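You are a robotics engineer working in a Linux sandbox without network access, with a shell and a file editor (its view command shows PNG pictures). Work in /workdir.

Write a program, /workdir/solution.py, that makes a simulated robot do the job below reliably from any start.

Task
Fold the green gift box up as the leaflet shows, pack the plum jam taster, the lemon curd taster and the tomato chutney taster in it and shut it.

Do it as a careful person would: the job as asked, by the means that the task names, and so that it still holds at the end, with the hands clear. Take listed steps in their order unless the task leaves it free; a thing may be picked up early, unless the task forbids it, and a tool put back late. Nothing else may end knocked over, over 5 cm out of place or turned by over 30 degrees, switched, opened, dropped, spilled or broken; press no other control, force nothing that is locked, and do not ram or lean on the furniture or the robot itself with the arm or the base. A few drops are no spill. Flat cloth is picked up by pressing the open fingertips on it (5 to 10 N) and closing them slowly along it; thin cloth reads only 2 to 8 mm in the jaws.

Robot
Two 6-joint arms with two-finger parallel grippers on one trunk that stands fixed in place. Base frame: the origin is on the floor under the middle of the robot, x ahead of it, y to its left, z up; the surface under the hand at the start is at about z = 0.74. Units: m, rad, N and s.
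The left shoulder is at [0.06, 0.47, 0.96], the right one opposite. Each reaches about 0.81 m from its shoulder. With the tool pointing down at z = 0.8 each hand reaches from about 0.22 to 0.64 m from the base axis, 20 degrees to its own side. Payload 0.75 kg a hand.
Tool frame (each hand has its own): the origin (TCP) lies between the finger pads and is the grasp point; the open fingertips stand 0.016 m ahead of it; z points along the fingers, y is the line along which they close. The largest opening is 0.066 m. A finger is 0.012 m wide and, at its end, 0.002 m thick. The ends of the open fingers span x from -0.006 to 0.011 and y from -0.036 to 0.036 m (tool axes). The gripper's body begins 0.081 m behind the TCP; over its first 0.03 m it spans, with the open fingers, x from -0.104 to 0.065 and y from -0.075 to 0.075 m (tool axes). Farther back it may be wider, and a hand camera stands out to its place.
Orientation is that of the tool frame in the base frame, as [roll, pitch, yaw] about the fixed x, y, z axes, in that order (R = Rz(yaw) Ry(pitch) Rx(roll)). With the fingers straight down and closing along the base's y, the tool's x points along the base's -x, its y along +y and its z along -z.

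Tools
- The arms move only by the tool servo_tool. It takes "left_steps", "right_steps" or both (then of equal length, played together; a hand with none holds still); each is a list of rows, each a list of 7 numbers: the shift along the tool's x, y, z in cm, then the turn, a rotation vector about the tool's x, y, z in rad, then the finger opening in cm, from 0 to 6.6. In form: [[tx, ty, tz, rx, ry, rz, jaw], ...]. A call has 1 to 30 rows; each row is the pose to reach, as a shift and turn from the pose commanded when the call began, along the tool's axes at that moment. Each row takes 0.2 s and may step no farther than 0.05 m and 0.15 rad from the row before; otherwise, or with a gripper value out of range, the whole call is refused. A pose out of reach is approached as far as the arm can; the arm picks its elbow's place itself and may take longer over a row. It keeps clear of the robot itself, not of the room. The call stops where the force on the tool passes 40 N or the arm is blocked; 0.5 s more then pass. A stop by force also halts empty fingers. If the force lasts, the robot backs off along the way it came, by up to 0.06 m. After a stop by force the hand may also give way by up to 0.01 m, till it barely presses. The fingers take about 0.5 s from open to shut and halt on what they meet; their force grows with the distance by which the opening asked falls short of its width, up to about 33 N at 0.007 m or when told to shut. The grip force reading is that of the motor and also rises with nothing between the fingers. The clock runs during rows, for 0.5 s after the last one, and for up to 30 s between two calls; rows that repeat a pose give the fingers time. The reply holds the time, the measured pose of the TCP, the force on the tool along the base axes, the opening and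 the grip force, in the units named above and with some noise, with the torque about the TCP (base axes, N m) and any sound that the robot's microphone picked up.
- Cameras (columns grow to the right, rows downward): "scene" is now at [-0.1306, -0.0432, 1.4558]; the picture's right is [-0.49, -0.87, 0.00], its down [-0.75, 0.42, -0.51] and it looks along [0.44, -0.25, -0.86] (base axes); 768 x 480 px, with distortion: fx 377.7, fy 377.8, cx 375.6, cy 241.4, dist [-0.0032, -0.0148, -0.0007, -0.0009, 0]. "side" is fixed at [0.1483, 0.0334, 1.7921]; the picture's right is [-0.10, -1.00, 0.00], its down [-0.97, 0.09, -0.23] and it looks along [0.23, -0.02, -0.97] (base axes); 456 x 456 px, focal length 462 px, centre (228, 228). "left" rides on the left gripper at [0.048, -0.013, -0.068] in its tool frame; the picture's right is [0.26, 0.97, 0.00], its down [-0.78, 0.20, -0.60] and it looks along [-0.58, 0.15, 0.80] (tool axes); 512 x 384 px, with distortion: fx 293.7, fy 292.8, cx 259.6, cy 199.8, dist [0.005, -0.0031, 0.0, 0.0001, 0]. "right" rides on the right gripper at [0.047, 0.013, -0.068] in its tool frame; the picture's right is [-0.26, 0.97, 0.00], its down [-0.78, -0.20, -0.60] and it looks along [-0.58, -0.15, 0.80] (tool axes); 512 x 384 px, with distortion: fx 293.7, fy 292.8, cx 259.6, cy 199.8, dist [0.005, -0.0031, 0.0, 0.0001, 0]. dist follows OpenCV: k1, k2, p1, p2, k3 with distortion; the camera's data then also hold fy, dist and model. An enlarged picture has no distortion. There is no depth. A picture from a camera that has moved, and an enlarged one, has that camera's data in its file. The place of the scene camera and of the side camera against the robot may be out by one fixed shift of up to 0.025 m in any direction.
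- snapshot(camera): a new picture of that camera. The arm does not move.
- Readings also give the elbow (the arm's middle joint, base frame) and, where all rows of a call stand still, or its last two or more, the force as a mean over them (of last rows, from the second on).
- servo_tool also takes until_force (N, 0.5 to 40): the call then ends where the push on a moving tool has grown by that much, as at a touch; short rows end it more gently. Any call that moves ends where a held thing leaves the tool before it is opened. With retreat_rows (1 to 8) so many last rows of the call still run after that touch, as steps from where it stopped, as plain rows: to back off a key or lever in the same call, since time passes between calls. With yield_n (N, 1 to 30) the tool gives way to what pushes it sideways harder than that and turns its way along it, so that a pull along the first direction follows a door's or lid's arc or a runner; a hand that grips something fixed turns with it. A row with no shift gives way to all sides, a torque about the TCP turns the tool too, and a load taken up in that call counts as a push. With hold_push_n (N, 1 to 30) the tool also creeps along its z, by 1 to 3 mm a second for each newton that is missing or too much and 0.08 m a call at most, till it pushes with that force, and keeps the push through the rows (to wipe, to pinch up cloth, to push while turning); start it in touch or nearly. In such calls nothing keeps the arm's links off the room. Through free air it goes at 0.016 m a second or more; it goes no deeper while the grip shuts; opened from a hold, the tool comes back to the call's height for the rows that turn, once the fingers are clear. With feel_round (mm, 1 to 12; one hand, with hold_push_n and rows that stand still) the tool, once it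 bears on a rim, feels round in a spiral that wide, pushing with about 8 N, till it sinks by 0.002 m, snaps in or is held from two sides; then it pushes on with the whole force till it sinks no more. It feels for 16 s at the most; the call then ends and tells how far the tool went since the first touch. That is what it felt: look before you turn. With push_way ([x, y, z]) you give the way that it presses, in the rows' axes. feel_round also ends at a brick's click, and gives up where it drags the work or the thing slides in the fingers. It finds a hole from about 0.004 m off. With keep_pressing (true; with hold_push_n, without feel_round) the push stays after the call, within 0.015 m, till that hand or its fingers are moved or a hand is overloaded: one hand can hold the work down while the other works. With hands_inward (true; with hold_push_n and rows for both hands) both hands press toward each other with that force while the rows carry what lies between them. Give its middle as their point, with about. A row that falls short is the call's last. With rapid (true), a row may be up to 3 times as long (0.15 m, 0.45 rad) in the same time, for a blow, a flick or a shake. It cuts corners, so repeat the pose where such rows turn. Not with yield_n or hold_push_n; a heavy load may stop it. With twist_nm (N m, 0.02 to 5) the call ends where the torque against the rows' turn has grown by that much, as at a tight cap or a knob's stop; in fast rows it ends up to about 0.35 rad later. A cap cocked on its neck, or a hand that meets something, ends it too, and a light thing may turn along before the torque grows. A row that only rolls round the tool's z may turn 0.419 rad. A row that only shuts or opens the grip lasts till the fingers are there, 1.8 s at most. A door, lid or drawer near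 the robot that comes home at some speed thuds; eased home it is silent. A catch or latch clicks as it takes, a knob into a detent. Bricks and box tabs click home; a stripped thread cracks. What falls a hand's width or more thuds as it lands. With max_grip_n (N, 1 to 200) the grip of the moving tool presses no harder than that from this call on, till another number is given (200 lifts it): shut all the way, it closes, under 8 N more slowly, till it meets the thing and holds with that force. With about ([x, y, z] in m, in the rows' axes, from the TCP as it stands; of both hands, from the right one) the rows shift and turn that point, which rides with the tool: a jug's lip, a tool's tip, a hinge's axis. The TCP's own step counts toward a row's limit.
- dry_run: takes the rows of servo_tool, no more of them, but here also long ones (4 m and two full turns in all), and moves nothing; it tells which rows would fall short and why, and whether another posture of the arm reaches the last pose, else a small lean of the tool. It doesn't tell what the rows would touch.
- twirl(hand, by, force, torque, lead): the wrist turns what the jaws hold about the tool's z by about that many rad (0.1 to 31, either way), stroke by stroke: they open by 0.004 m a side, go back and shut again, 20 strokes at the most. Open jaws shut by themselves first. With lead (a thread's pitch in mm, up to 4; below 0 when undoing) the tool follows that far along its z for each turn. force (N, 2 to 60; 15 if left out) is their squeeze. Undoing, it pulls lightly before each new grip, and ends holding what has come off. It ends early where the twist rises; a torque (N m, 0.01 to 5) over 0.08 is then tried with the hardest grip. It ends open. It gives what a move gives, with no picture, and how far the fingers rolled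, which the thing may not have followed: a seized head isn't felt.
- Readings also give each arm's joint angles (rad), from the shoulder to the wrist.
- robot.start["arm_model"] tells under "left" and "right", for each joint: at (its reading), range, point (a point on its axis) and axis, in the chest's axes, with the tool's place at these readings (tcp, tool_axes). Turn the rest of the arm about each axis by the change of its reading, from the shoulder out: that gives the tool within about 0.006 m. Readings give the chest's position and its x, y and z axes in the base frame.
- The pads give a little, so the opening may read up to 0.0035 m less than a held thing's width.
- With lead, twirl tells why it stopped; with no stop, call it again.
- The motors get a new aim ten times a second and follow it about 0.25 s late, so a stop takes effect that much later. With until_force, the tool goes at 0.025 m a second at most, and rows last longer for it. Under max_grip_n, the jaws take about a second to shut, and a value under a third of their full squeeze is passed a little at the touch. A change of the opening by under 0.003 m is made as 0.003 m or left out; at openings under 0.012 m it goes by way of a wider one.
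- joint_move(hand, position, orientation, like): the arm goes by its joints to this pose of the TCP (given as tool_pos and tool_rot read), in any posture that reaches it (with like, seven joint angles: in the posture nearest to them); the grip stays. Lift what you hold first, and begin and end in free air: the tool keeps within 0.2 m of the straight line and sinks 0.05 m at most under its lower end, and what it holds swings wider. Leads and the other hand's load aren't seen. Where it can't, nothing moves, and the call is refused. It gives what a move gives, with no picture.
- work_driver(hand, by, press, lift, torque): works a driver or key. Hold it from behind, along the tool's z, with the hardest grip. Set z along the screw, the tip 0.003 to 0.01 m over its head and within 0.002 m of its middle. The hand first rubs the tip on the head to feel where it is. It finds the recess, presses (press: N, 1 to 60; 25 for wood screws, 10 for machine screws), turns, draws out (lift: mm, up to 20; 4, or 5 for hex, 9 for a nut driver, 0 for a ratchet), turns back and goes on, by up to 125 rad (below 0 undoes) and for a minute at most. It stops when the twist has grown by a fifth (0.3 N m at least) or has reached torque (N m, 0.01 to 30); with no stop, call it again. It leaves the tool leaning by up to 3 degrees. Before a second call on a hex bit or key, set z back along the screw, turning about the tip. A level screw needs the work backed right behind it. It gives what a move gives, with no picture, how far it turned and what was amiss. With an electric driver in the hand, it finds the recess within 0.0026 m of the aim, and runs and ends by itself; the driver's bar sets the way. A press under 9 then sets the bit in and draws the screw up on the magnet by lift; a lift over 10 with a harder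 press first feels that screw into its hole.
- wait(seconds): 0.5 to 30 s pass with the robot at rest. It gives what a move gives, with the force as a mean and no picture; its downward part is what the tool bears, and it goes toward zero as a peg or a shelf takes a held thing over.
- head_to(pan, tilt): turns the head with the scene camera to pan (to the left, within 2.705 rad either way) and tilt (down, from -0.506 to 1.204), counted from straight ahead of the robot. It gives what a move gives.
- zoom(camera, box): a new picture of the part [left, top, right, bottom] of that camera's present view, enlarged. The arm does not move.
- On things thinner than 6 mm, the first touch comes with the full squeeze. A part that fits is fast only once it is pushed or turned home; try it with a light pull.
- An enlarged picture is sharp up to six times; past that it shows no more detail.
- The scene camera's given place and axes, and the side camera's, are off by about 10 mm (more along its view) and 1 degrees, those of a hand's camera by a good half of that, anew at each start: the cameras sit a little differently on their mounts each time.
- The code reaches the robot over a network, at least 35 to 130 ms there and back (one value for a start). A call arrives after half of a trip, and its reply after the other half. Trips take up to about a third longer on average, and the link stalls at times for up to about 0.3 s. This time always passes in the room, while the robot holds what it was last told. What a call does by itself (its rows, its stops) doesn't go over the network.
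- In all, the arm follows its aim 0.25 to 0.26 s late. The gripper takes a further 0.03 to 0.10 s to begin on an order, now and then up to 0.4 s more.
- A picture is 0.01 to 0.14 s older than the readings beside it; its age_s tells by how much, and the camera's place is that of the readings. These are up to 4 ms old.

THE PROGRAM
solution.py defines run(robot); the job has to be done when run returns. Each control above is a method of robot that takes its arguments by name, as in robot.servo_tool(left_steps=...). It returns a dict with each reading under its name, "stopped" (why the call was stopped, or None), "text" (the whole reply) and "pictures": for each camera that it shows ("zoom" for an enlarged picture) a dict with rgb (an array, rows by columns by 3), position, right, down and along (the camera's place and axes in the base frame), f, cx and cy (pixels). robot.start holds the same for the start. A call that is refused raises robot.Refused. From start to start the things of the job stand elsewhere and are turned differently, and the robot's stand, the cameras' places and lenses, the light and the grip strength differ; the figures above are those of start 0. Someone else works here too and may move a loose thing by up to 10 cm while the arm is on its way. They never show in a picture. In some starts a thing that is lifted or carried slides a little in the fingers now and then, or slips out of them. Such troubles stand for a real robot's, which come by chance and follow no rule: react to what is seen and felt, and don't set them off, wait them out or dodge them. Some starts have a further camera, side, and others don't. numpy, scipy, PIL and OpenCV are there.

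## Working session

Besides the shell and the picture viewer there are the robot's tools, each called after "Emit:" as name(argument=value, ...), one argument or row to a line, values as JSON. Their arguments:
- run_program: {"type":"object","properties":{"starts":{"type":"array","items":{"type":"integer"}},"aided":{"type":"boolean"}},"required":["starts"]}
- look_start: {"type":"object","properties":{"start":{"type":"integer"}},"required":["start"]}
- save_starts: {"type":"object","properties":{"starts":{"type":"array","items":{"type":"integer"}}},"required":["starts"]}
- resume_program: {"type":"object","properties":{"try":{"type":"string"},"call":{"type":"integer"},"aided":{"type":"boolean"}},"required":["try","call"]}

Start 0 reads:
time: 0.0
left_tool_pos: [0.3521, -0.0024, 0.9847]
left_tool_rot: [3.124, -0.014, 3.137]
left_force: [-0.9, 0.9, -1.4]
left_ft_torque: [0.01, -0.03, 0.02]
left_width: 0.066
left_gripper_force: 0.0
left_joint angles: [1.016, 0.901, 0.0, 0.384, 0.003, 1.881, 1.011]
left_elbow: [0.2031, 0.2389, 1.1001]
right_tool_pos: [0.3716, -0.275, 1.0154]
right_tool_rot: [-3.131, -0.016, -3.14]
right_force: [0.7, -0.7, -0.2]
right_ft_torque: [0.01, 0.0, 0.0]
right_width: 0.066
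right_gripper_force: 0.1
right_joint angles: [0.559, 0.049, 0.0, 1.66, 0.0, 1.452, 0.557]
right_elbow: [0.123, -0.4312, 1.2572]
chest position: [0.0001, -0.0001, 0.96]
chest axes: [[1.0, 0.0, 0.0], [0.0, 1.0, 0.0], [0.0, 0.0, 1.0]]
head pan, tilt: [-0.515, 1.037]
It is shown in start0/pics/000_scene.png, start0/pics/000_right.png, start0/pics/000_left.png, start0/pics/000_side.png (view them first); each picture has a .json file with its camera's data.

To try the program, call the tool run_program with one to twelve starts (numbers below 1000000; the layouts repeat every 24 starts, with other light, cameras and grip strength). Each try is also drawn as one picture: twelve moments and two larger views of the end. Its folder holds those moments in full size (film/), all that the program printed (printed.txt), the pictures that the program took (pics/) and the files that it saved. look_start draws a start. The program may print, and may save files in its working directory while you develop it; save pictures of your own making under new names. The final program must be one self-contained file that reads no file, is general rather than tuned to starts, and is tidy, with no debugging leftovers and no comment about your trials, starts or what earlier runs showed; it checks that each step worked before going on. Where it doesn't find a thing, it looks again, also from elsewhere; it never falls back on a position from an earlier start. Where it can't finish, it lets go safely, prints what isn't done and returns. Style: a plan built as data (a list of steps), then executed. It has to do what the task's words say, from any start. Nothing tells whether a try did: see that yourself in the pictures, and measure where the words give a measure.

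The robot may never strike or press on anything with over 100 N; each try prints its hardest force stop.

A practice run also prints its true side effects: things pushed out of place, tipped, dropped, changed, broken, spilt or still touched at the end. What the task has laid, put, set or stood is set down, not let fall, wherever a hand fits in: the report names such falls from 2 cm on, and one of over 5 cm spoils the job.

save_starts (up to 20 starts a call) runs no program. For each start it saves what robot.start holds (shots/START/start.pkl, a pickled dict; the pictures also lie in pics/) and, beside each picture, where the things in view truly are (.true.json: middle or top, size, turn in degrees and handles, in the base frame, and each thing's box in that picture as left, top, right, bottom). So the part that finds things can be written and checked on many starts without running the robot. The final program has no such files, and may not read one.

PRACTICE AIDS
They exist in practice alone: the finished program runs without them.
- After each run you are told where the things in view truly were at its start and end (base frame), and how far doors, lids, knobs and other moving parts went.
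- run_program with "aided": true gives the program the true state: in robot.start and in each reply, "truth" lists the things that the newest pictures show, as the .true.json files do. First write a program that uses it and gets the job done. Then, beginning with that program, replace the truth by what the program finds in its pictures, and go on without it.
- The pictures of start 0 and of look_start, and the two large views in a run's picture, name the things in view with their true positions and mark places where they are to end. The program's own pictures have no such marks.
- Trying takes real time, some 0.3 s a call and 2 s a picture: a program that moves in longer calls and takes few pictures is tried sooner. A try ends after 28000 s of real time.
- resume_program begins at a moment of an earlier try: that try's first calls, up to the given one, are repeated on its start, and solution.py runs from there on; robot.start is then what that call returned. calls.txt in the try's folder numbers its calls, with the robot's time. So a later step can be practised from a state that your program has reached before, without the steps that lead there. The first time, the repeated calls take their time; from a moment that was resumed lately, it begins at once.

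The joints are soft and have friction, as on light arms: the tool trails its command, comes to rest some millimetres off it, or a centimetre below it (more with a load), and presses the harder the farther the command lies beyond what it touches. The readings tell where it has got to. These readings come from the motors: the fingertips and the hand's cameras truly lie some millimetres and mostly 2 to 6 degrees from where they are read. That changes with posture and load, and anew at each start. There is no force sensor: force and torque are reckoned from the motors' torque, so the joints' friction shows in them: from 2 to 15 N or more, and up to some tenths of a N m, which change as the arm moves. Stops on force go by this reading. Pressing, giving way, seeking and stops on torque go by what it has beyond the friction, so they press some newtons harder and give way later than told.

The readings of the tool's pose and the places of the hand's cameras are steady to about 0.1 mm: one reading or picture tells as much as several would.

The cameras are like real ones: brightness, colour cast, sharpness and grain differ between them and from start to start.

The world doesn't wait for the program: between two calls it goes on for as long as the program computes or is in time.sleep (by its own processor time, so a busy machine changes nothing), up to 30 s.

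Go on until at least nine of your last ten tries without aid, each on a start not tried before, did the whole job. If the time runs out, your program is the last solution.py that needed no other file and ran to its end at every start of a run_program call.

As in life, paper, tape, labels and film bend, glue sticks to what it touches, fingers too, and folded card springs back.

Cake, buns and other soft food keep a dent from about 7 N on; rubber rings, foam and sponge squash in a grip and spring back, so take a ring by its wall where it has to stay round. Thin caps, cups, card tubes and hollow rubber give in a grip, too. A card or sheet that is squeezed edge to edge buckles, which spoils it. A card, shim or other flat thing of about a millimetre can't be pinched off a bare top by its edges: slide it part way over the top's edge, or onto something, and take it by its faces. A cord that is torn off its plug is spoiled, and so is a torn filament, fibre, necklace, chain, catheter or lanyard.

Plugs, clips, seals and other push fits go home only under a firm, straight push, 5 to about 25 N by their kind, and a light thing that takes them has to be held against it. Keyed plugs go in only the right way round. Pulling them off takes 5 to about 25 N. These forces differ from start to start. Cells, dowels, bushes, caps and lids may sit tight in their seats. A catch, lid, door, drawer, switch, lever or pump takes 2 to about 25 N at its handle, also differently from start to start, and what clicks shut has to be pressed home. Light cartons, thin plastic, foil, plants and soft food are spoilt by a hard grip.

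```bash
cd /workdir; ls -laR . | head -50; cat start0/pics/*.json; nproc; free -g
```

```text
.:
total 16
drwxr-xr-x  4 agent agent 4096 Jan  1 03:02 .
drwxr-xr-x 22 root  root  4096 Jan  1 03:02 ..
drwxr-xr-x  2 agent agent 4096 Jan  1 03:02 pics
drwxr-xr-x  3 agent agent 4096 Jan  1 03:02 start0

./pics:
total 8
drwxr-xr-x 2 agent agent 4096 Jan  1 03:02 .
drwxr-xr-x 4 agent agent 4096 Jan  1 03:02 ..

./start0:
total 12
drwxr-xr-x 3 agent agent 4096 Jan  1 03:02 .
drwxr-xr-x 4 agent agent 4096 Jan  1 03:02 ..
drwxr-xr-x 2 agent agent 4096 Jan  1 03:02 pics

./start0/pics:
total 1416
drwxr-xr-x 2 agent agent   4096 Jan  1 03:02 .
drwxr-xr-x 3 agent agent   4096 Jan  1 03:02 ..
-rw-r--r-- 1 agent agent    271 Jan  1  1970 000_left.json
-rw-r--r-- 1 agent agent 246212 Jan  1  1970 000_left.png
-rw-r--r-- 1 agent agent    274 Jan  1  1970 000_right.json
-rw-r--r-- 1 agent agent 305374 Jan  1  1970 000_right.png
-rw-r--r-- 1 agent agent    281 Jan  1  1970 000_scene.json
-rw-r--r-- 1 agent agent 537938 Jan  1  1970 000_scene.png
-rw-r--r-- 1 agent agent    197 Jan  1  1970 000_side.json
-rw-r--r-- 1 agent agent 325143 Jan  1  1970 000_side.png
{"position": [0.3042, -0.015, 1.0524], "right": [-0.2496, 0.9681, 0.0226], "down": [0.7851, 0.1886, 0.5899], "along": [0.5668, 0.165, -0.8072], "f": 293.7, "cx": 259.6, "cy": 199.8, "fy": 292.8, "dist": [0.005, -0.0031, 0.0, 0.0001, 0], "model": "radial", "age_s": 0.049}{"position": [0.3244, -0.261, 1.0832], "right": [0.2541, 0.9671, -0.0131], "down": [0.7855, -0.1984, 0.5862], "along": [0.5643, -0.1593, -0.8101], "f": 293.7, "cx": 259.6, "cy": 199.8, "fy": 292.8, "dist": [0.005, -0.0031, 0.0, 0.0001, 0], "model": "radial", "age_s": 0.034}{"position": [-0.1306, -0.0432, 1.4558], "right": [-0.4917, -0.8708, 0.0], "down": [-0.7493, 0.4231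, -0.5094], "along": [0.4436, -0.2505, -0.8605], "f": 377.7, "cx": 375.6, "cy": 241.4, "fy": 377.8, "dist": [-0.0032, -0.0148, -0.0007, -0.0009, 0], "model": "radial", "age_s": 0.04}{"position": [0.1483, 0.0334, 1.7921], "right": [-0.095, -0.9955, 0.0], "down": [-0.9682, 0.0924, -0.2326], "along": [0.2316, -0.0221, -0.9726], "f": 461.6, "cx": 228.0, "cy": 228.0, "age_s": 0.05}2
               total        used        free      shared  buff/cache   available
Mem:               3           0           3           0           0           3
Swap:              0           0           0
```

View /workdir/start0/pics/000_scene.png

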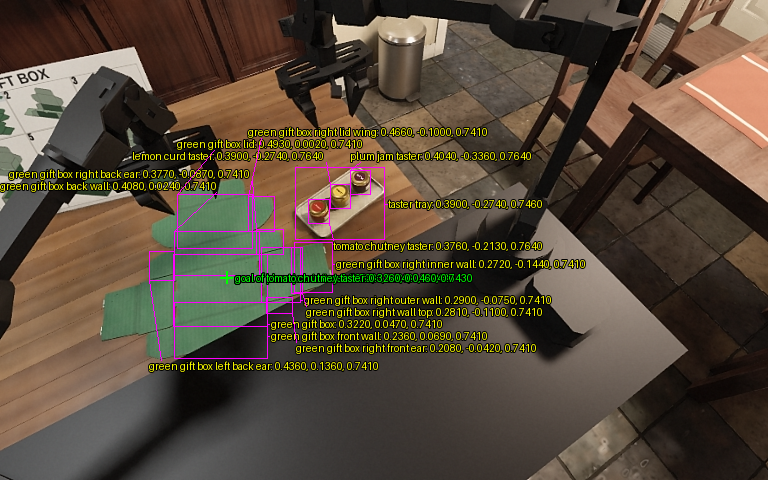

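View /workdir/start0/pics/000_right.png

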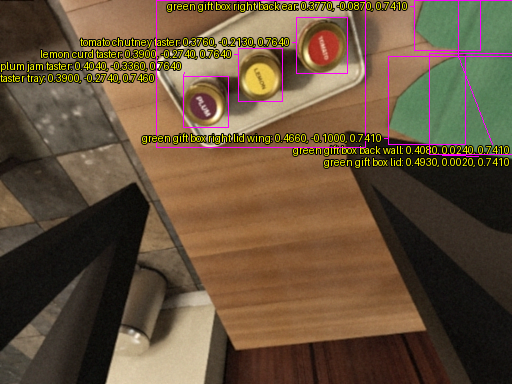

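View /workdir/start0/pics/000_left.png

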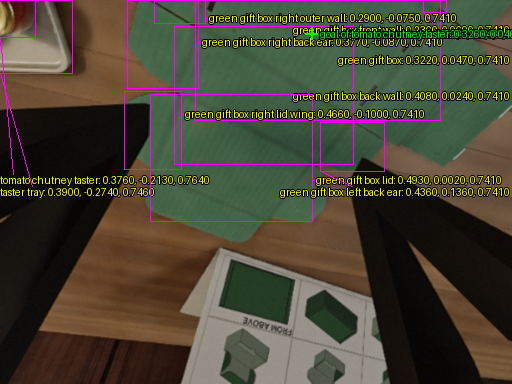

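View /workdir/start0/pics/000_side.png

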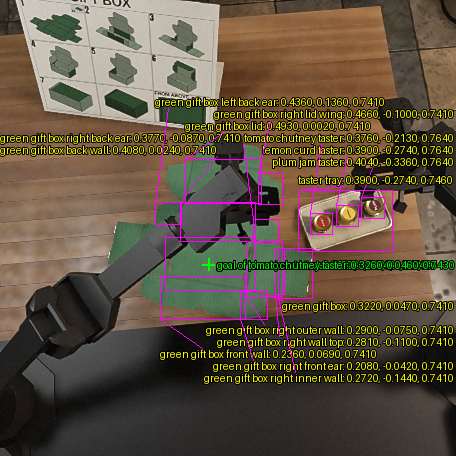

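Emit:
save_starts(
  starts=[0,1,2,3,4,5,6,7,8,9,10,11],
)

```text
shots/0: start.pkl, pics/000_scene.true.json, pics/000_right.true.json, pics/000_left.true.json, pics/000_side.true.json
shots/1: start.pkl, pics/000_scene.true.json, pics/000_right.true.json, pics/000_left.true.json, pics/000_side.true.json
shots/2: start.pkl, pics/000_scene.true.json, pics/000_right.true.json, pics/000_left.true.json, pics/000_side.true.json
shots/3: start.pkl, pics/000_scene.true.json, pics/000_right.true.json, pics/000_left.true.json, pics/000_side.true.json
shots/4: start.pkl, pics/000_scene.true.json, pics/000_right.true.json, pics/000_left.true.json, pics/000_side.true.json
shots/5: start.pkl, pics/000_scene.true.json, pics/000_right.true.json, pics/000_left.true.json, pics/000_side.true.json
shots/6: start.pkl, pics/000_scene.true.json, pics/000_right.true.json, pics/000_left.true.json, pics/000_side.true.json
shots/7: start.pkl, pics/000_scene.true.json, pics/000_right.true.json, pics/000_left.true.json, pics/000_side.true.json
shots/8: start.pkl, pics/000_scene.true.json, pics/000_right.true.json, pics/000_left.true.json, pics/000_side.true.json
shots/9: start.pkl, pics/000_scene.true.json, pics/000_right.true.json, pics/000_left.true.json, pics/000_side.true.json
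shots/10: start.pkl, pics/000_scene.true.json, pics/000_right.true.json, pics/000_left.true.json, pics/000_side.true.json
shots/11: start.pkl, pics/000_scene.true.json, pics/000_right.true.json, pics/000_left.true.json, pics/000_side.true.json
```

Emit:
save_starts(
  starts=[12,13,14,15,16,17,18,19,20,21,22,23],
)

```text
shots/12: start.pkl, pics/000_scene.true.json, pics/000_right.true.json, pics/000_left.true.json, pics/000_side.true.json
shots/13: start.pkl, pics/000_scene.true.json, pics/000_right.true.json, pics/000_left.true.json, pics/000_side.true.json
shots/14: start.pkl, pics/000_scene.true.json, pics/000_right.true.json, pics/000_left.true.json, pics/000_side.true.json
shots/15: start.pkl, pics/000_scene.true.json, pics/000_right.true.json, pics/000_left.true.json, pics/000_side.true.json
shots/16: start.pkl, pics/000_scene.true.json, pics/000_right.true.json, pics/000_left.true.json, pics/000_side.true.json
shots/17: start.pkl, pics/000_scene.true.json, pics/000_right.true.json, pics/000_left.true.json, pics/000_side.true.json
shots/18: start.pkl, pics/000_scene.true.json, pics/000_right.true.json, pics/000_left.true.json, pics/000_side.true.json
shots/19: start.pkl, pics/000_scene.true.json, pics/000_right.true.json, pics/000_left.true.json, pics/000_side.true.json
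shots/20: start.pkl, pics/000_scene.true.json, pics/000_right.true.json, pics/000_left.true.json, pics/000_side.true.json
shots/21: start.pkl, pics/000_scene.true.json, pics/000_right.true.json, pics/000_left.true.json, pics/000_side.true.json
shots/22: start.pkl, pics/000_scene.true.json, pics/000_right.true.json, pics/000_left.true.json, pics/000_side.true.json
shots/23: start.pkl, pics/000_scene.true.json, pics/000_right.true.json, pics/000_left.true.json, pics/000_side.true.json
```

```bash
cd /workdir; ls -R shots/0; cat shots/0/pics/000_scene.true.json; echo; cat shots/0/pics/000_side.true.json; python3 -c "
import pickle
d=pickle.load(open('shots/0/start.pkl','rb'))
for k,v in d.items():
    if k!='pictures': print(k,':',v)
"; python3 -V; pip list 2>/dev/null
```

```text
shots/0:
pics
start.pkl

shots/0/pics:
000_left.json
000_left.png
000_left.true.json
000_right.json
000_right.png
000_right.true.json
000_scene.json
000_scene.png
000_scene.true.json
000_side.json
000_side.png
000_side.true.json
{"time_s": 0.0, "things": [{"name": "green gift box", "centre": [0.322, 0.047, 0.741], "size": [0.186, 0.113, 0.003], "yaw": -105.0, "tilt": 0, "foot_top_z": [0.74, 0.743], "box": [173, 254, 267, 326]}, {"name": "plum jam taster", "centre": [0.404, -0.336, 0.764], "size": [0.043, 0.043, 0.038], "yaw": 13.0, "tilt": 0, "foot_top_z": [0.745, 0.783], "box": [350, 170, 370, 194]}, {"name": "green gift box inside", "top": [0.326, 0.046, 0.743], "size": [0.142, 0.086], "yaw": -105.0}, {"name": "lemon curd taster", "centre": [0.39, -0.274, 0.764], "size": [0.043, 0.043, 0.038], "yaw": 13.0, "tilt": 0, "foot_top_z": [0.745, 0.783], "box": [330, 184, 350, 208]}, {"name": "tomato chutney taster", "centre": [0.376, -0.213, 0.764], "size": [0.043, 0.043, 0.038], "yaw": 13.0, "tilt":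 0, "foot_top_z": [0.745, 0.783], "box": [308, 199, 329, 223]}, {"name": "green gift box back wall", "centre": [0.408, 0.024, 0.741], "moves": "turns", "axis": [-0.25, -0.97, 0.0], "pivot": [0.377, 0.033, 0.741], "now": -0.0, "shut_open": [90.0, 0.0], "box": [174, 231, 259, 275]}, {"name": "green gift box right back ear", "centre": [0.377, -0.087, 0.741], "handles": [[0.369, -0.104, 0.741]], "moves": "turns", "axis": [-0.97, 0.25, 0.0], "pivot": [0.386, -0.063, 0.741], "now": 0.0, "shut_open": [90.0, 0.0], "box": [256, 229, 283, 254]}, {"name": "green gift box right outer wall", "centre": [0.29, -0.075, 0.741], "moves": "turns", "axis": [-0.97, 0.25, 0.0], "pivot": [0.298, -0.043, 0.741], "now": -0.0, "shut_open": [90.0, 0.0], "box": [261, 247, 300, 302]}, {"name": "taster tray", "centre": [0.39, -0.274, 0.746], "size": [0.11, 0.2, 0.012], "yaw": 13.0, "tilt": 0, "foot_top_z": [0.74, 0.752], "box": [295, 167, 384, 239]}, {"name": "green gift box right wall top", "centre": [0.281, -0.11, 0.741], "moves": "turns", "axis": [-0.97, 0.25, 0.0], "pivot": [0.282, -0.106, 0.741], "now": 0.0, "shut_open": [90.0, 0.0], "box": [291, 247, 302, 293]}, {"name": "green gift box front wall", "centre": [0.236, 0.069, 0.741], "moves": "turns", "axis": [0.25, 0.97, 0.0], "pivot": [0.267, 0.061, 0.741], "now": 0.0, "shut_open": [90.0, 0.0], "box": [174, 302, 267, 358]}, {"name": "green gift box lid", "centre": [0.493, 0.002, 0.741], "moves": "turns", "axis": [-0.25, -0.97, 0.0], "pivot": [0.439, 0.016, 0.741], "now": -0.0, "shut_open": [90.0, 0.0], "box": [177, 194, 252, 248]}, {"name": "green gift box right front ear", "centre": [0.208, -0.042, 0.741], "handles": [[0.207, -0.062, 0.741]], "moves": "turns", "axis": [-0.97, 0.25, 0.0], "pivot": [0.212, -0.017, 0.741], "now": -0.0, "shut_open":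 [90.0, 0.0], "box": [266, 297, 292, 313]}, {"name": "green gift box right lid wing", "centre": [0.466, -0.1, 0.741], "handles": [[0.471, -0.126, 0.741]], "moves": "turns", "axis": [-0.97, 0.25, 0.0], "pivot": [0.47, -0.077, 0.741], "now": 0.0, "shut_open": [90.0, 0.0], "box": [248, 196, 274, 231]}, {"name": "green gift box right inner wall", "centre": [0.272, -0.144, 0.741], "handles": [[0.266, -0.167, 0.741]], "moves": "turns", "axis": [-0.97, 0.25, 0.0], "pivot": [0.28, -0.113, 0.741], "now": 0.0, "shut_open": [90.0, 0.0], "box": [294, 242, 332, 292]}, {"name": "green gift box left back ear", "centre": [0.436, 0.136, 0.741], "handles": [[0.437, 0.156, 0.741]], "moves": "turns", "axis": [0.97, -0.25, 0.0], "pivot": [0.432, 0.111, 0.741], "now": 0.0, "shut_open": [90.0, 0.0], "box": [149, 251, 174, 280]}]}
{"time_s": 0.0, "things": [{"name": "green gift box", "centre": [0.322, 0.047, 0.741], "size": [0.186, 0.113, 0.003], "yaw": -105.0, "tilt": 0, "foot_top_z": [0.74, 0.743], "box": [165, 237, 254, 290]}, {"name": "plum jam taster", "centre": [0.404, -0.336, 0.764], "size": [0.043, 0.043, 0.038], "yaw": 13.0, "tilt": 0, "foot_top_z": [0.745, 0.783], "box": [361, 197, 384, 218]}, {"name": "green gift box inside", "top": [0.326, 0.046, 0.743], "size": [0.142, 0.086], "yaw": -105.0}, {"name": "lemon curd taster", "centre": [0.39, -0.274, 0.764], "size": [0.043, 0.043, 0.038], "yaw": 13.0, "tilt": 0, "foot_top_z": [0.745, 0.783], "box": [336, 205, 358, 226]}, {"name": "tomato chutney taster", "centre": [0.376, -0.213, 0.764], "size": [0.043, 0.043, 0.038], "yaw": 13.0, "tilt": 0, "foot_top_z": [0.745, 0.783], "box": [310, 213, 332, 234]}, {"name": "green gift box back wall", "centre": [0.408, 0.024, 0.741], "moves": "turns", "axis": [-0.25, -0.97, 0.0], "pivot": [0.377, 0.033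, 0.741], "now": -0.0, "shut_open": [90.0, 0.0], "box": [180, 202, 255, 241]}, {"name": "green gift box right back ear", "centre": [0.377, -0.087, 0.741], "handles": [[0.369, -0.104, 0.741]], "moves": "turns", "axis": [-0.97, 0.25, 0.0], "pivot": [0.386, -0.063, 0.741], "now": 0.0, "shut_open": [90.0, 0.0], "box": [253, 219, 278, 243]}, {"name": "green gift box right outer wall", "centre": [0.29, -0.075, 0.741], "moves": "turns", "axis": [-0.97, 0.25, 0.0], "pivot": [0.298, -0.043, 0.741], "now": -0.0, "shut_open": [90.0, 0.0], "box": [246, 241, 282, 296]}, {"name": "taster tray", "centre": [0.39, -0.274, 0.746], "size": [0.11, 0.2, 0.012], "yaw": 13.0, "tilt": 0, "foot_top_z": [0.74, 0.752], "box": [298, 190, 392, 251]}, {"name": "green gift box right wall top", "centre": [0.281, -0.11, 0.741], "moves": "turns", "axis": [-0.97, 0.25, 0.0], "pivot": [0.282, -0.106, 0.741], "now": 0.0, "shut_open": [90.0, 0.0], "box": [275, 248, 284, 294]}, {"name": "green gift box front wall", "centre": [0.236, 0.069, 0.741], "moves": "turns", "axis": [0.25, 0.97, 0.0], "pivot": [0.267, 0.061, 0.741], "now": 0.0, "shut_open": [90.0, 0.0], "box": [160, 276, 245, 319]}, {"name": "green gift box lid", "centre": [0.493, 0.002, 0.741], "moves": "turns", "axis": [-0.25, -0.97, 0.0], "pivot": [0.439, 0.016, 0.741], "now": -0.0, "shut_open": [90.0, 0.0], "box": [185, 159, 261, 203]}, {"name": "green gift box right front ear", "centre": [0.208, -0.042, 0.741], "handles": [[0.207, -0.062, 0.741]], "moves": "turns", "axis": [-0.97, 0.25, 0.0], "pivot": [0.212, -0.017, 0.741], "now": -0.0, "shut_open": [90.0, 0.0], "box": [240, 291, 267, 319]}, {"name": "green gift box right lid wing", "centre": [0.466, -0.1, 0.741], "handles": [[0.471, -0.126, 0.741]], "moves": "turns", "axis": [-0.97, 0.25, 0.0],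 "pivot": [0.47, -0.077, 0.741], "now": 0.0, "shut_open": [90.0, 0.0], "box": [258, 173, 282, 204]}, {"name": "green gift box right inner wall", "centre": [0.272, -0.144, 0.741], "handles": [[0.266, -0.167, 0.741]], "moves": "turns", "axis": [-0.97, 0.25, 0.0], "pivot": [0.28, -0.113, 0.741], "now": 0.0, "shut_open": [90.0, 0.0], "box": [278, 248, 312, 298]}, {"name": "green gift box left back ear", "centre": [0.436, 0.136, 0.741], "handles": [[0.437, 0.156, 0.741]], "moves": "turns", "axis": [0.97, -0.25, 0.0], "pivot": [0.432, 0.111, 0.741], "now": 0.0, "shut_open": [90.0, 0.0], "box": [155, 202, 181, 224]}]}stopped : None
text : time: 0.0
left_tool_pos: [0.3521, -0.0024, 0.9847]
left_tool_rot: [3.124, -0.014, 3.137]
left_force: [-0.9, 0.9, -1.4]
left_ft_torque: [0.01, -0.03, 0.02]
left_width: 0.066
left_gripper_force: 0.0
left_joint angles: [1.016, 0.901, 0.0, 0.384, 0.003, 1.881, 1.011]
left_elbow: [0.2031, 0.2389, 1.1001]
right_tool_pos: [0.3716, -0.275, 1.0154]
right_tool_rot: [-3.131, -0.016, -3.14]
right_force: [0.7, -0.7, -0.2]
right_ft_torque: [0.01, 0.0, 0.0]
right_width: 0.066
right_gripper_force: 0.1
right_joint angles: [0.559, 0.049, 0.0, 1.66, 0.0, 1.452, 0.557]
right_elbow: [0.123, -0.4312, 1.2572]
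chest position: [0.0001, -0.0001, 0.96]
chest axes: [[1.0, 0.0, 0.0], [0.0, 1.0, 0.0], [0.0, 0.0, 1.0]]
head pan, tilt: [-0.515, 1.037]
time : 0.0
left_tool_pos : [0.3521, -0.0024, 0.9847]
left_tool_rot : [3.124, -0.014, 3.137]
left_force : [-0.9, 0.9, -1.4]
left_ft_torque : [0.01, -0.03, 0.02]
left_width : 0.066
left_gripper_force : 0.0
left_joint angles : [1.016, 0.901, 0.0, 0.384, 0.003, 1.881, 1.011]
left_elbow : [0.2031, 0.2389, 1.1001]
right_tool_pos : [0.3716, -0.275, 1.0154]
right_tool_rot : [-3.131, -0.016, -3.14]
right_force : [0.7, -0.7, -0.2]
right_ft_torque : [0.01, 0.0, 0.0]
right_width : 0.066
right_gripper_force : 0.1
right_joint angles : [0.559, 0.049, 0.0, 1.66, 0.0, 1.452, 0.557]
right_elbow : [0.123, -0.4312, 1.2572]
chest position : [0.0001, -0.0001, 0.96]
chest axes : [[1.0, 0.0, 0.0], [0.0, 1.0, 0.0], [0.0, 0.0, 1.0]]
head pan, tilt : [-0.515, 1.037]
arm_model : {'left': {'at': [1.01596, 0.90094, 0.00017, 0.38327, 0.00332, 1.88059, 1.00985], 'range': [[-3.05433, 3.05433], [-1.81514, 1.22173], [0.0, 0.0], [0.03491, 3.10669], [-3.05433, 3.05433], [-1.8326, 2.19911], [-3.05433, 3.05433]], 'point': [[0.06, 0.47, -0.0481], [0.06, 0.47, 0.0], [0.06, 0.47, 0.0], [0.2034, 0.2387, 0.1396], [0.3044, 0.0756, 0.1961], [0.355, -0.0059, 0.2244], [0.3534, -0.004, 0.1197]], 'axis': [[0.0, 0.0, -1.0], [0.85, 0.5268, 0.0], [0.0, 0.0, 0.0], [0.85, 0.5268, 0.0], [-0.5053, 0.8153, -0.2827], [0.8505, 0.526, -0.0032], [0.0149, -0.018, 0.9997]], 'slides': [False, False, False, False, False, False, False], 'tcp': [0.3521, -0.0023, 0.0247], 'tool_axes': [[-0.9999, 0.006, 0.0142], [0.0063, 0.9998, 0.018], [-0.0141, 0.018, -0.9997]]}, 'right': {'at': [0.55903, 0.04957, 0.0, 1.65946, -0.00035, 1.45281, 0.55606], 'range': [[-3.05433, 3.05433], [-1.81514, 1.22173], [0.0, 0.0], [0.03491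, 3.10669], [-3.05433, 3.05433], [-1.8326, 2.19911], [-3.05433, 3.05433]], 'point': [[0.06, -0.47, -0.048], [0.06, -0.47, 0.0], [0.06, -0.47, 0.0], [0.123, -0.4306, 0.2967], [0.291, -0.3255, 0.2691], [0.3749, -0.273, 0.2553], [0.3731, -0.2741, 0.1506]], 'axis': [[0.0, 0.0, 1.0], [-0.5304, 0.8477, 0.0], [0.0, 0.0, 0.0], [-0.5304, 0.8477, 0.0], [0.8396, 0.5254, -0.1378], [-0.5305, 0.8477, -0.0003], [-0.017, -0.011, -0.9998]], 'slides': [False, False, False, False, False, False, False], 'tcp': [0.3716, -0.2751, 0.0556], 'tool_axes': [[-0.9999, -0.0022, 0.0162], [-0.0024, 0.9999, -0.0109], [-0.0162, -0.011, -0.9998]]}}
Python 3.13.15
```

```bash
cd /workdir; python3 -c "
from PIL import Image
import pickle, numpy as np
ims=[]
for s in range(24):
    d=pickle.load(open(f'shots/{s}/start.pkl','rb'))
    print(s, list(d['pictures'].keys()), d['head pan, tilt'], d['left_tool_pos'], d['right_tool_pos'], d['chest position'], d['pictures']['scene']['position'], d['pictures']['scene']['f'], d['pictures']['scene']['rgb'].shape)
    ims.append(d['pictures']['scene']['rgb'])
for k in range(4):
    a=np.vstack([np.hstack(ims[k*6+r*2:k*6+r*2+2]) for r in range(3)])
    Image.fromarray(a).save(f'pics/m{k}.png')
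print({k:(v if k!='rgb' else 0) for k,v in d['pictures']['scene'].items()})
"
```

```text
0 ['scene', 'right', 'left', 'side'] [-0.515, 1.037] [0.3521, -0.0024, 0.9847] [0.3716, -0.275, 1.0154] [0.0001, -0.0001, 0.96] [-0.1306 -0.0432  1.4558] 377.7 (480, 768, 3)
1 ['scene', 'right', 'left', 'side'] [0.258, 1.04] [0.3376, 0.1036, 0.9883] [0.26, -0.1269, 1.0688] [-0.0, -0.0001, 0.96] [-0.1225  0.0224  1.4555] 338.7 (480, 768, 3)
2 ['scene', 'right', 'left', 'side'] [-0.478, 0.984] [0.3518, 0.0179, 0.9904] [0.4115, -0.4126, 0.984] [0.0, -0.0, 0.96] [-0.1247 -0.0427  1.4604] 404.8 (480, 768, 3)
3 ['scene', 'right', 'left', 'side'] [-0.38, 1.04] [0.3503, 0.0396, 0.9806] [0.3745, -0.4607, 1.0158] [-0.0002, 0.0001, 0.9598] [-0.1259 -0.0325  1.4554] 381.5 (480, 768, 3)
4 ['scene', 'right', 'left', 'side'] [-0.3, 0.93] [0.3368, 0.1051, 0.9956] [0.3236, -0.1418, 1.0338] [-0.0001, 0.0, 0.96] [-0.1136 -0.0288  1.4656] 399.8 (480, 768, 3)
5 ['scene', 'right', 'left', 'side'] [-0.086, 1.014] [0.37, 0.1929, 0.9759] [0.3248, -0.139, 1.031] [-0.0002, -0.0001, 0.9599] [-0.1174 -0.0076  1.4577] 331.6 (480, 768, 3)
6 ['scene', 'right', 'left', 'side'] [0.295, 0.833] [0.4214, 0.2172, 0.9837] [0.3276, -0.7154, 1.0589] [0.0, -0.0002, 0.9602] [-0.1055  0.0309  1.4756] 361.4 (480, 768, 3)
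7 ['scene', 'right', 'left', 'side'] [-0.182, 0.873] [0.3475, 0.0628, 1.0082] [0.3975, -0.2597, 1.0514] [0.0002, 0.0, 0.9602] [-0.1059 -0.0186  1.4714] 329.5 (480, 768, 3)
8 ['scene', 'right', 'left', 'side'] [-0.307, 0.82] [0.2881, 0.0205, 1.0348] [0.3434, -0.3544, 0.9996] [0.0, -0.0002, 0.9598] [-0.105  -0.0324  1.477 ] 354.6 (480, 768, 3)
9 ['scene', 'right', 'left', 'side'] [0.098, 0.963] [0.3823, 0.1682, 0.9694] [0.3318, -0.1199, 1.0187] [-0.0002, 0.0001, 0.9599] [-0.1126  0.0093  1.4625] 367.3 (480, 768, 3)
10 ['scene', 'right', 'left', 'side'] [-0.106, 1.016] [0.3172, 0.1579, 1.054] [0.2723, -0.096, 1.0706] [0.0, -0.0001, 0.9599] [-0.1178 -0.0096  1.4576] 326.6 (480, 768, 3)
11 ['scene', 'right', 'left', 'side'] [0.25, 1.196] [0.338, 0.1, 0.9708] [0.4753, -0.3516, 0.9802] [-0.0, -0.0001, 0.9601] [-0.1382  0.0176  1.4431] 360.0 (480, 768, 3)
12 ['scene', 'right', 'left', 'side'] [-0.108, 1.082] [0.3305, 0.1252, 0.9864] [0.3321, -0.1182, 1.0272] [-0.0002, 0.0001, 0.9599] [-0.1244 -0.0089  1.4518] 342.6 (480, 768, 3)
13 ['scene', 'right', 'left', 'side'] [-0.311, 1.159] [0.3663, 0.1999, 0.965] [0.3375, -0.101, 1.0155] [0.0001, 0.0, 0.96] [-0.1355 -0.023   1.4458] 344.6 (480, 768, 3)
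14 ['scene', 'right', 'left', 'side'] [-0.054, 0.812] [0.3716, 0.1909, 0.9734] [0.3707, -0.1913, 1.0087] [-0.0, 0.0001, 0.96] [-0.0994 -0.0058  1.4779] 356.9 (480, 768, 3)
15 ['scene', 'right', 'left', 'side'] [-0.236, 1.112] [0.2845, -0.0387, 0.9413] [0.2782, -0.3713, 1.0411] [-0.0001, -0.0, 0.9599] [-0.1293 -0.0187  1.4494] 383.5 (480, 768, 3)
16 ['scene', 'right', 'left', 'side'] [-0.208, 0.906] [0.3331, 0.1176, 1.0158] [0.2688, -0.1074, 1.06] [-0.0002, 0.0001, 0.96] [-0.1092 -0.0206  1.468 ] 342.1 (480, 768, 3)
17 ['scene', 'right', 'left', 'side'] [-0.145, 1.105] [0.3172, 0.1574, 1.0381] [0.2818, -0.0593, 1.0286] [0.0001, -0.0001, 0.9601] [-0.127  -0.0116  1.4501] 345.7 (480, 768, 3)
18 ['scene', 'right', 'left', 'side'] [0.099, 0.937] [0.3523, 0.0127, 1.0157] [0.4274, -0.3607, 1.0053] [0.0, 0.0, 0.9601] [-0.1104  0.0097  1.4649] 379.0 (480, 768, 3)
19 ['scene', 'right', 'left', 'side'] [0.466, 1.093] [0.357, 0.2786, 0.9955] [0.2855, -0.0373, 1.0607] [0.0001, -0.0, 0.96] [-0.1338  0.0369  1.451 ] 368.4 (480, 768, 3)
20 ['scene', 'right', 'left', 'side'] [-0.058, 0.829] [0.349, 0.0498, 1.0107] [0.3575, -0.3068, 1.0038] [0.0, -0.0001, 0.96] [-0.1008 -0.0062  1.476 ] 354.6 (480, 768, 3)
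21 ['scene', 'right', 'left', 'side'] [0.433, 0.792] [0.4095, 0.3175, 1.0382] [0.3335, -0.1146, 0.996] [-0.0, 0.0002, 0.96] [-0.1079  0.0458  1.4798] 356.8 (480, 768, 3)
22 ['scene', 'right', 'left', 'side'] [-0.084, 0.944] [0.3228, 0.1444, 1.0003] [0.3759, -0.1797, 0.9745] [0.0001, -0.0, 0.96] [-0.1109 -0.008   1.4643] 405.1 (480, 768, 3)
23 ['scene', 'right', 'left', 'side'] [-0.237, 0.904] [0.3422, 0.0872, 1.0064] [0.3428, -0.3034, 1.0536] [0.0, 0.0, 0.9601] [-0.1097 -0.0236  1.4683] 329.6 (480, 768, 3)
{'position': array([-0.1097, -0.0236,  1.4683]), 'right': array([-0.2354, -0.9719,  0.    ]), 'down': array([-0.7636,  0.1849, -0.6186]), 'along': array([ 0.6013, -0.1456, -0.7857]), 'f': 329.6, 'cx': 375.6, 'cy': 241.4, 'fy': 329.7, 'dist': array([-0.0032, -0.0148, -0.0007, -0.0009,  0.    ]), 'model': 'radial', 'age_s': 0.049, 'rgb': 0}
```

View /workdir/pics/m0.png

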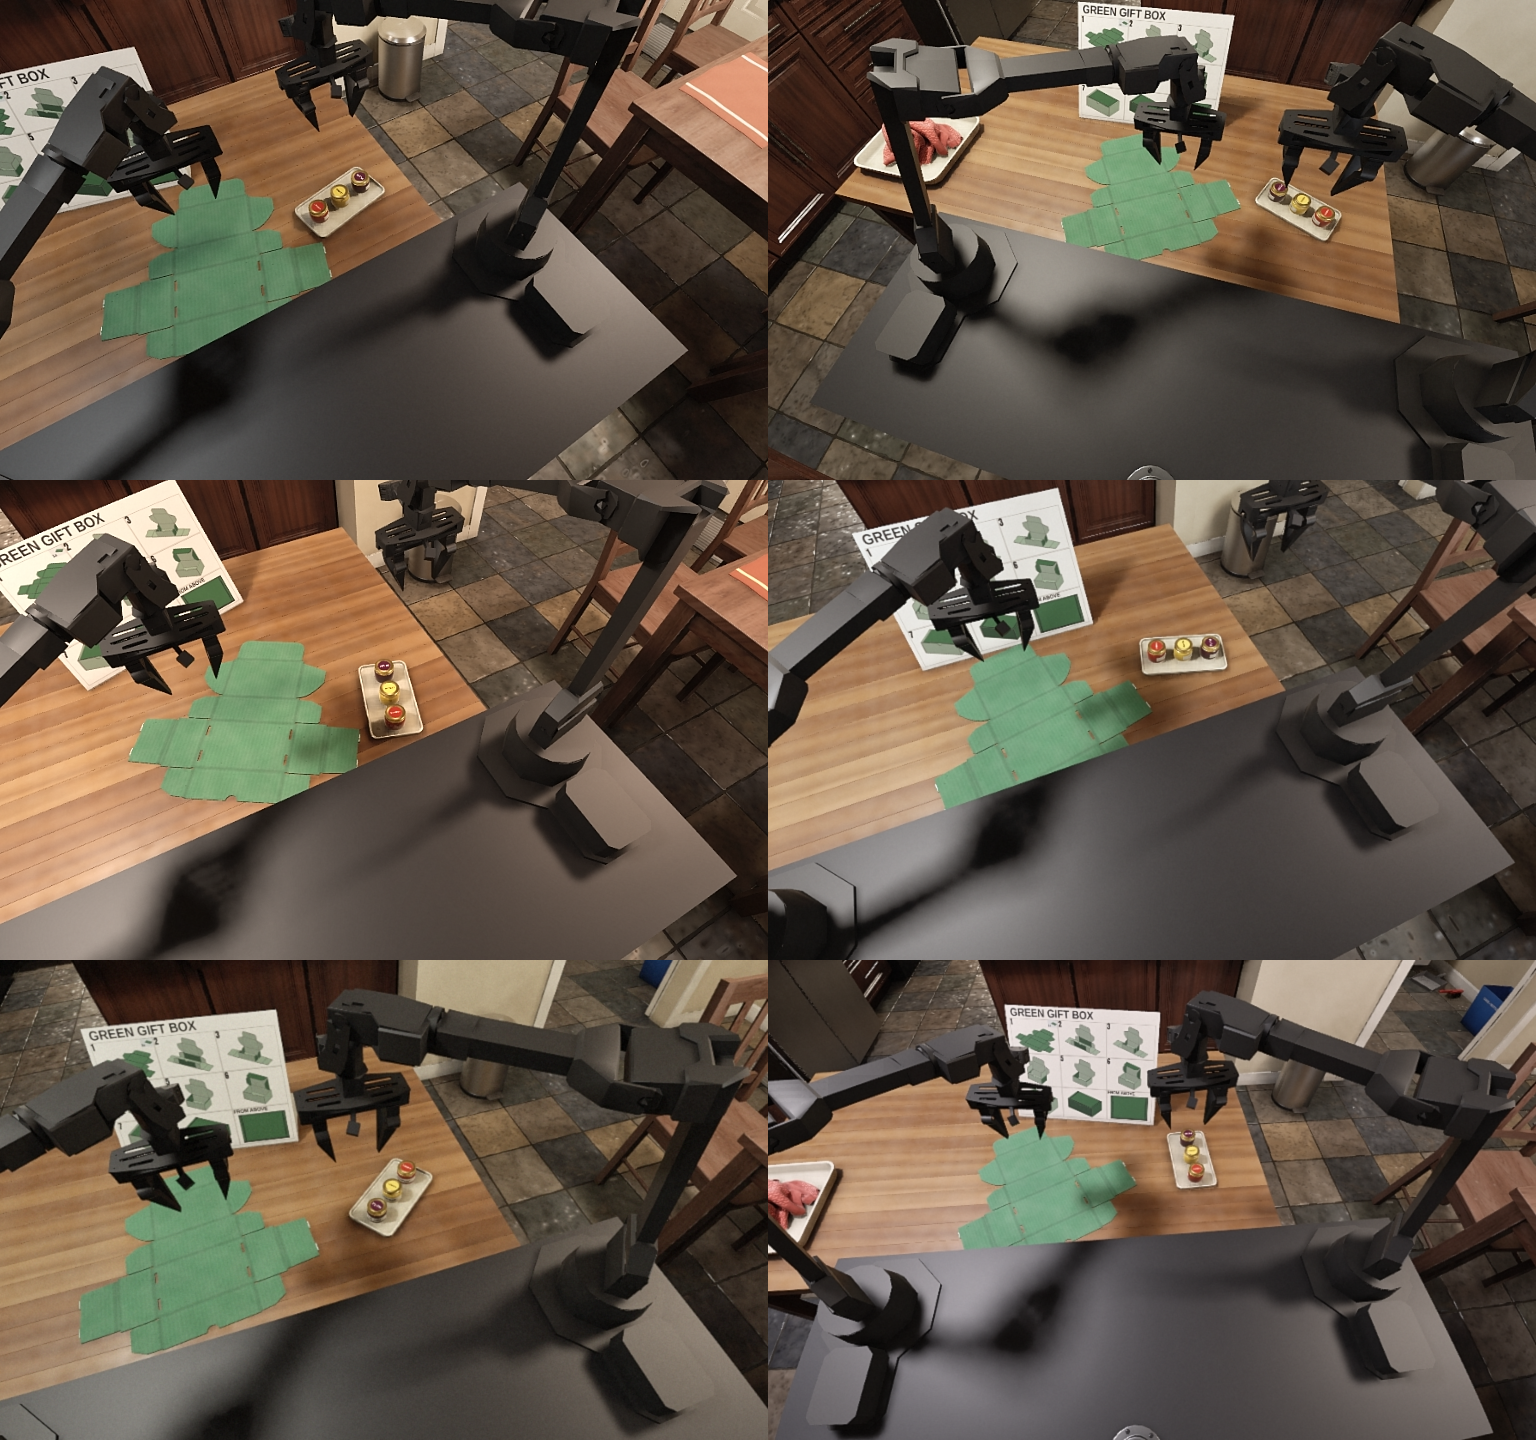

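```bash
cd /workdir; python3 -c "
import json,glob
for s in range(24):
    T={}
    for f in glob.glob(f'shots/{s}/pics/*.true.json'):
        for t in json.load(open(f))['things']: T[t['name']]=t
    b=T['green gift box']; tr=T['taster tray']
    print(s,b['centre'],b['size'],b['yaw'],'| tray',tr['centre'][:2],tr['yaw'],'|',[T[k]['centre'][:2] for k in T if k.endswith('taster')],T['plum jam taster']['size'], T['green gift box inside']['size'])
    print('     ',[ (k,T[k].get('centre'),T[k].get('size'),T[k].get('yaw')) for k in T if 'green gift' not in k and 'taster' not in k], len(T))
"
```

```text
0 [0.322, 0.047, 0.741] [0.186, 0.113, 0.003] -105.0 | tray [0.39, -0.274] 13.0 | [[0.404, -0.336], [0.39, -0.274], [0.376, -0.213]] [0.043, 0.043, 0.038] [0.142, 0.086]
      [] 16Traceback (most recent call last):
  File "<string>", line 7, in <module>
    b=T['green gift box']; tr=T['taster tray']
                              ~^^^^^^^^^^^^^^^
KeyError: 'taster tray'
```

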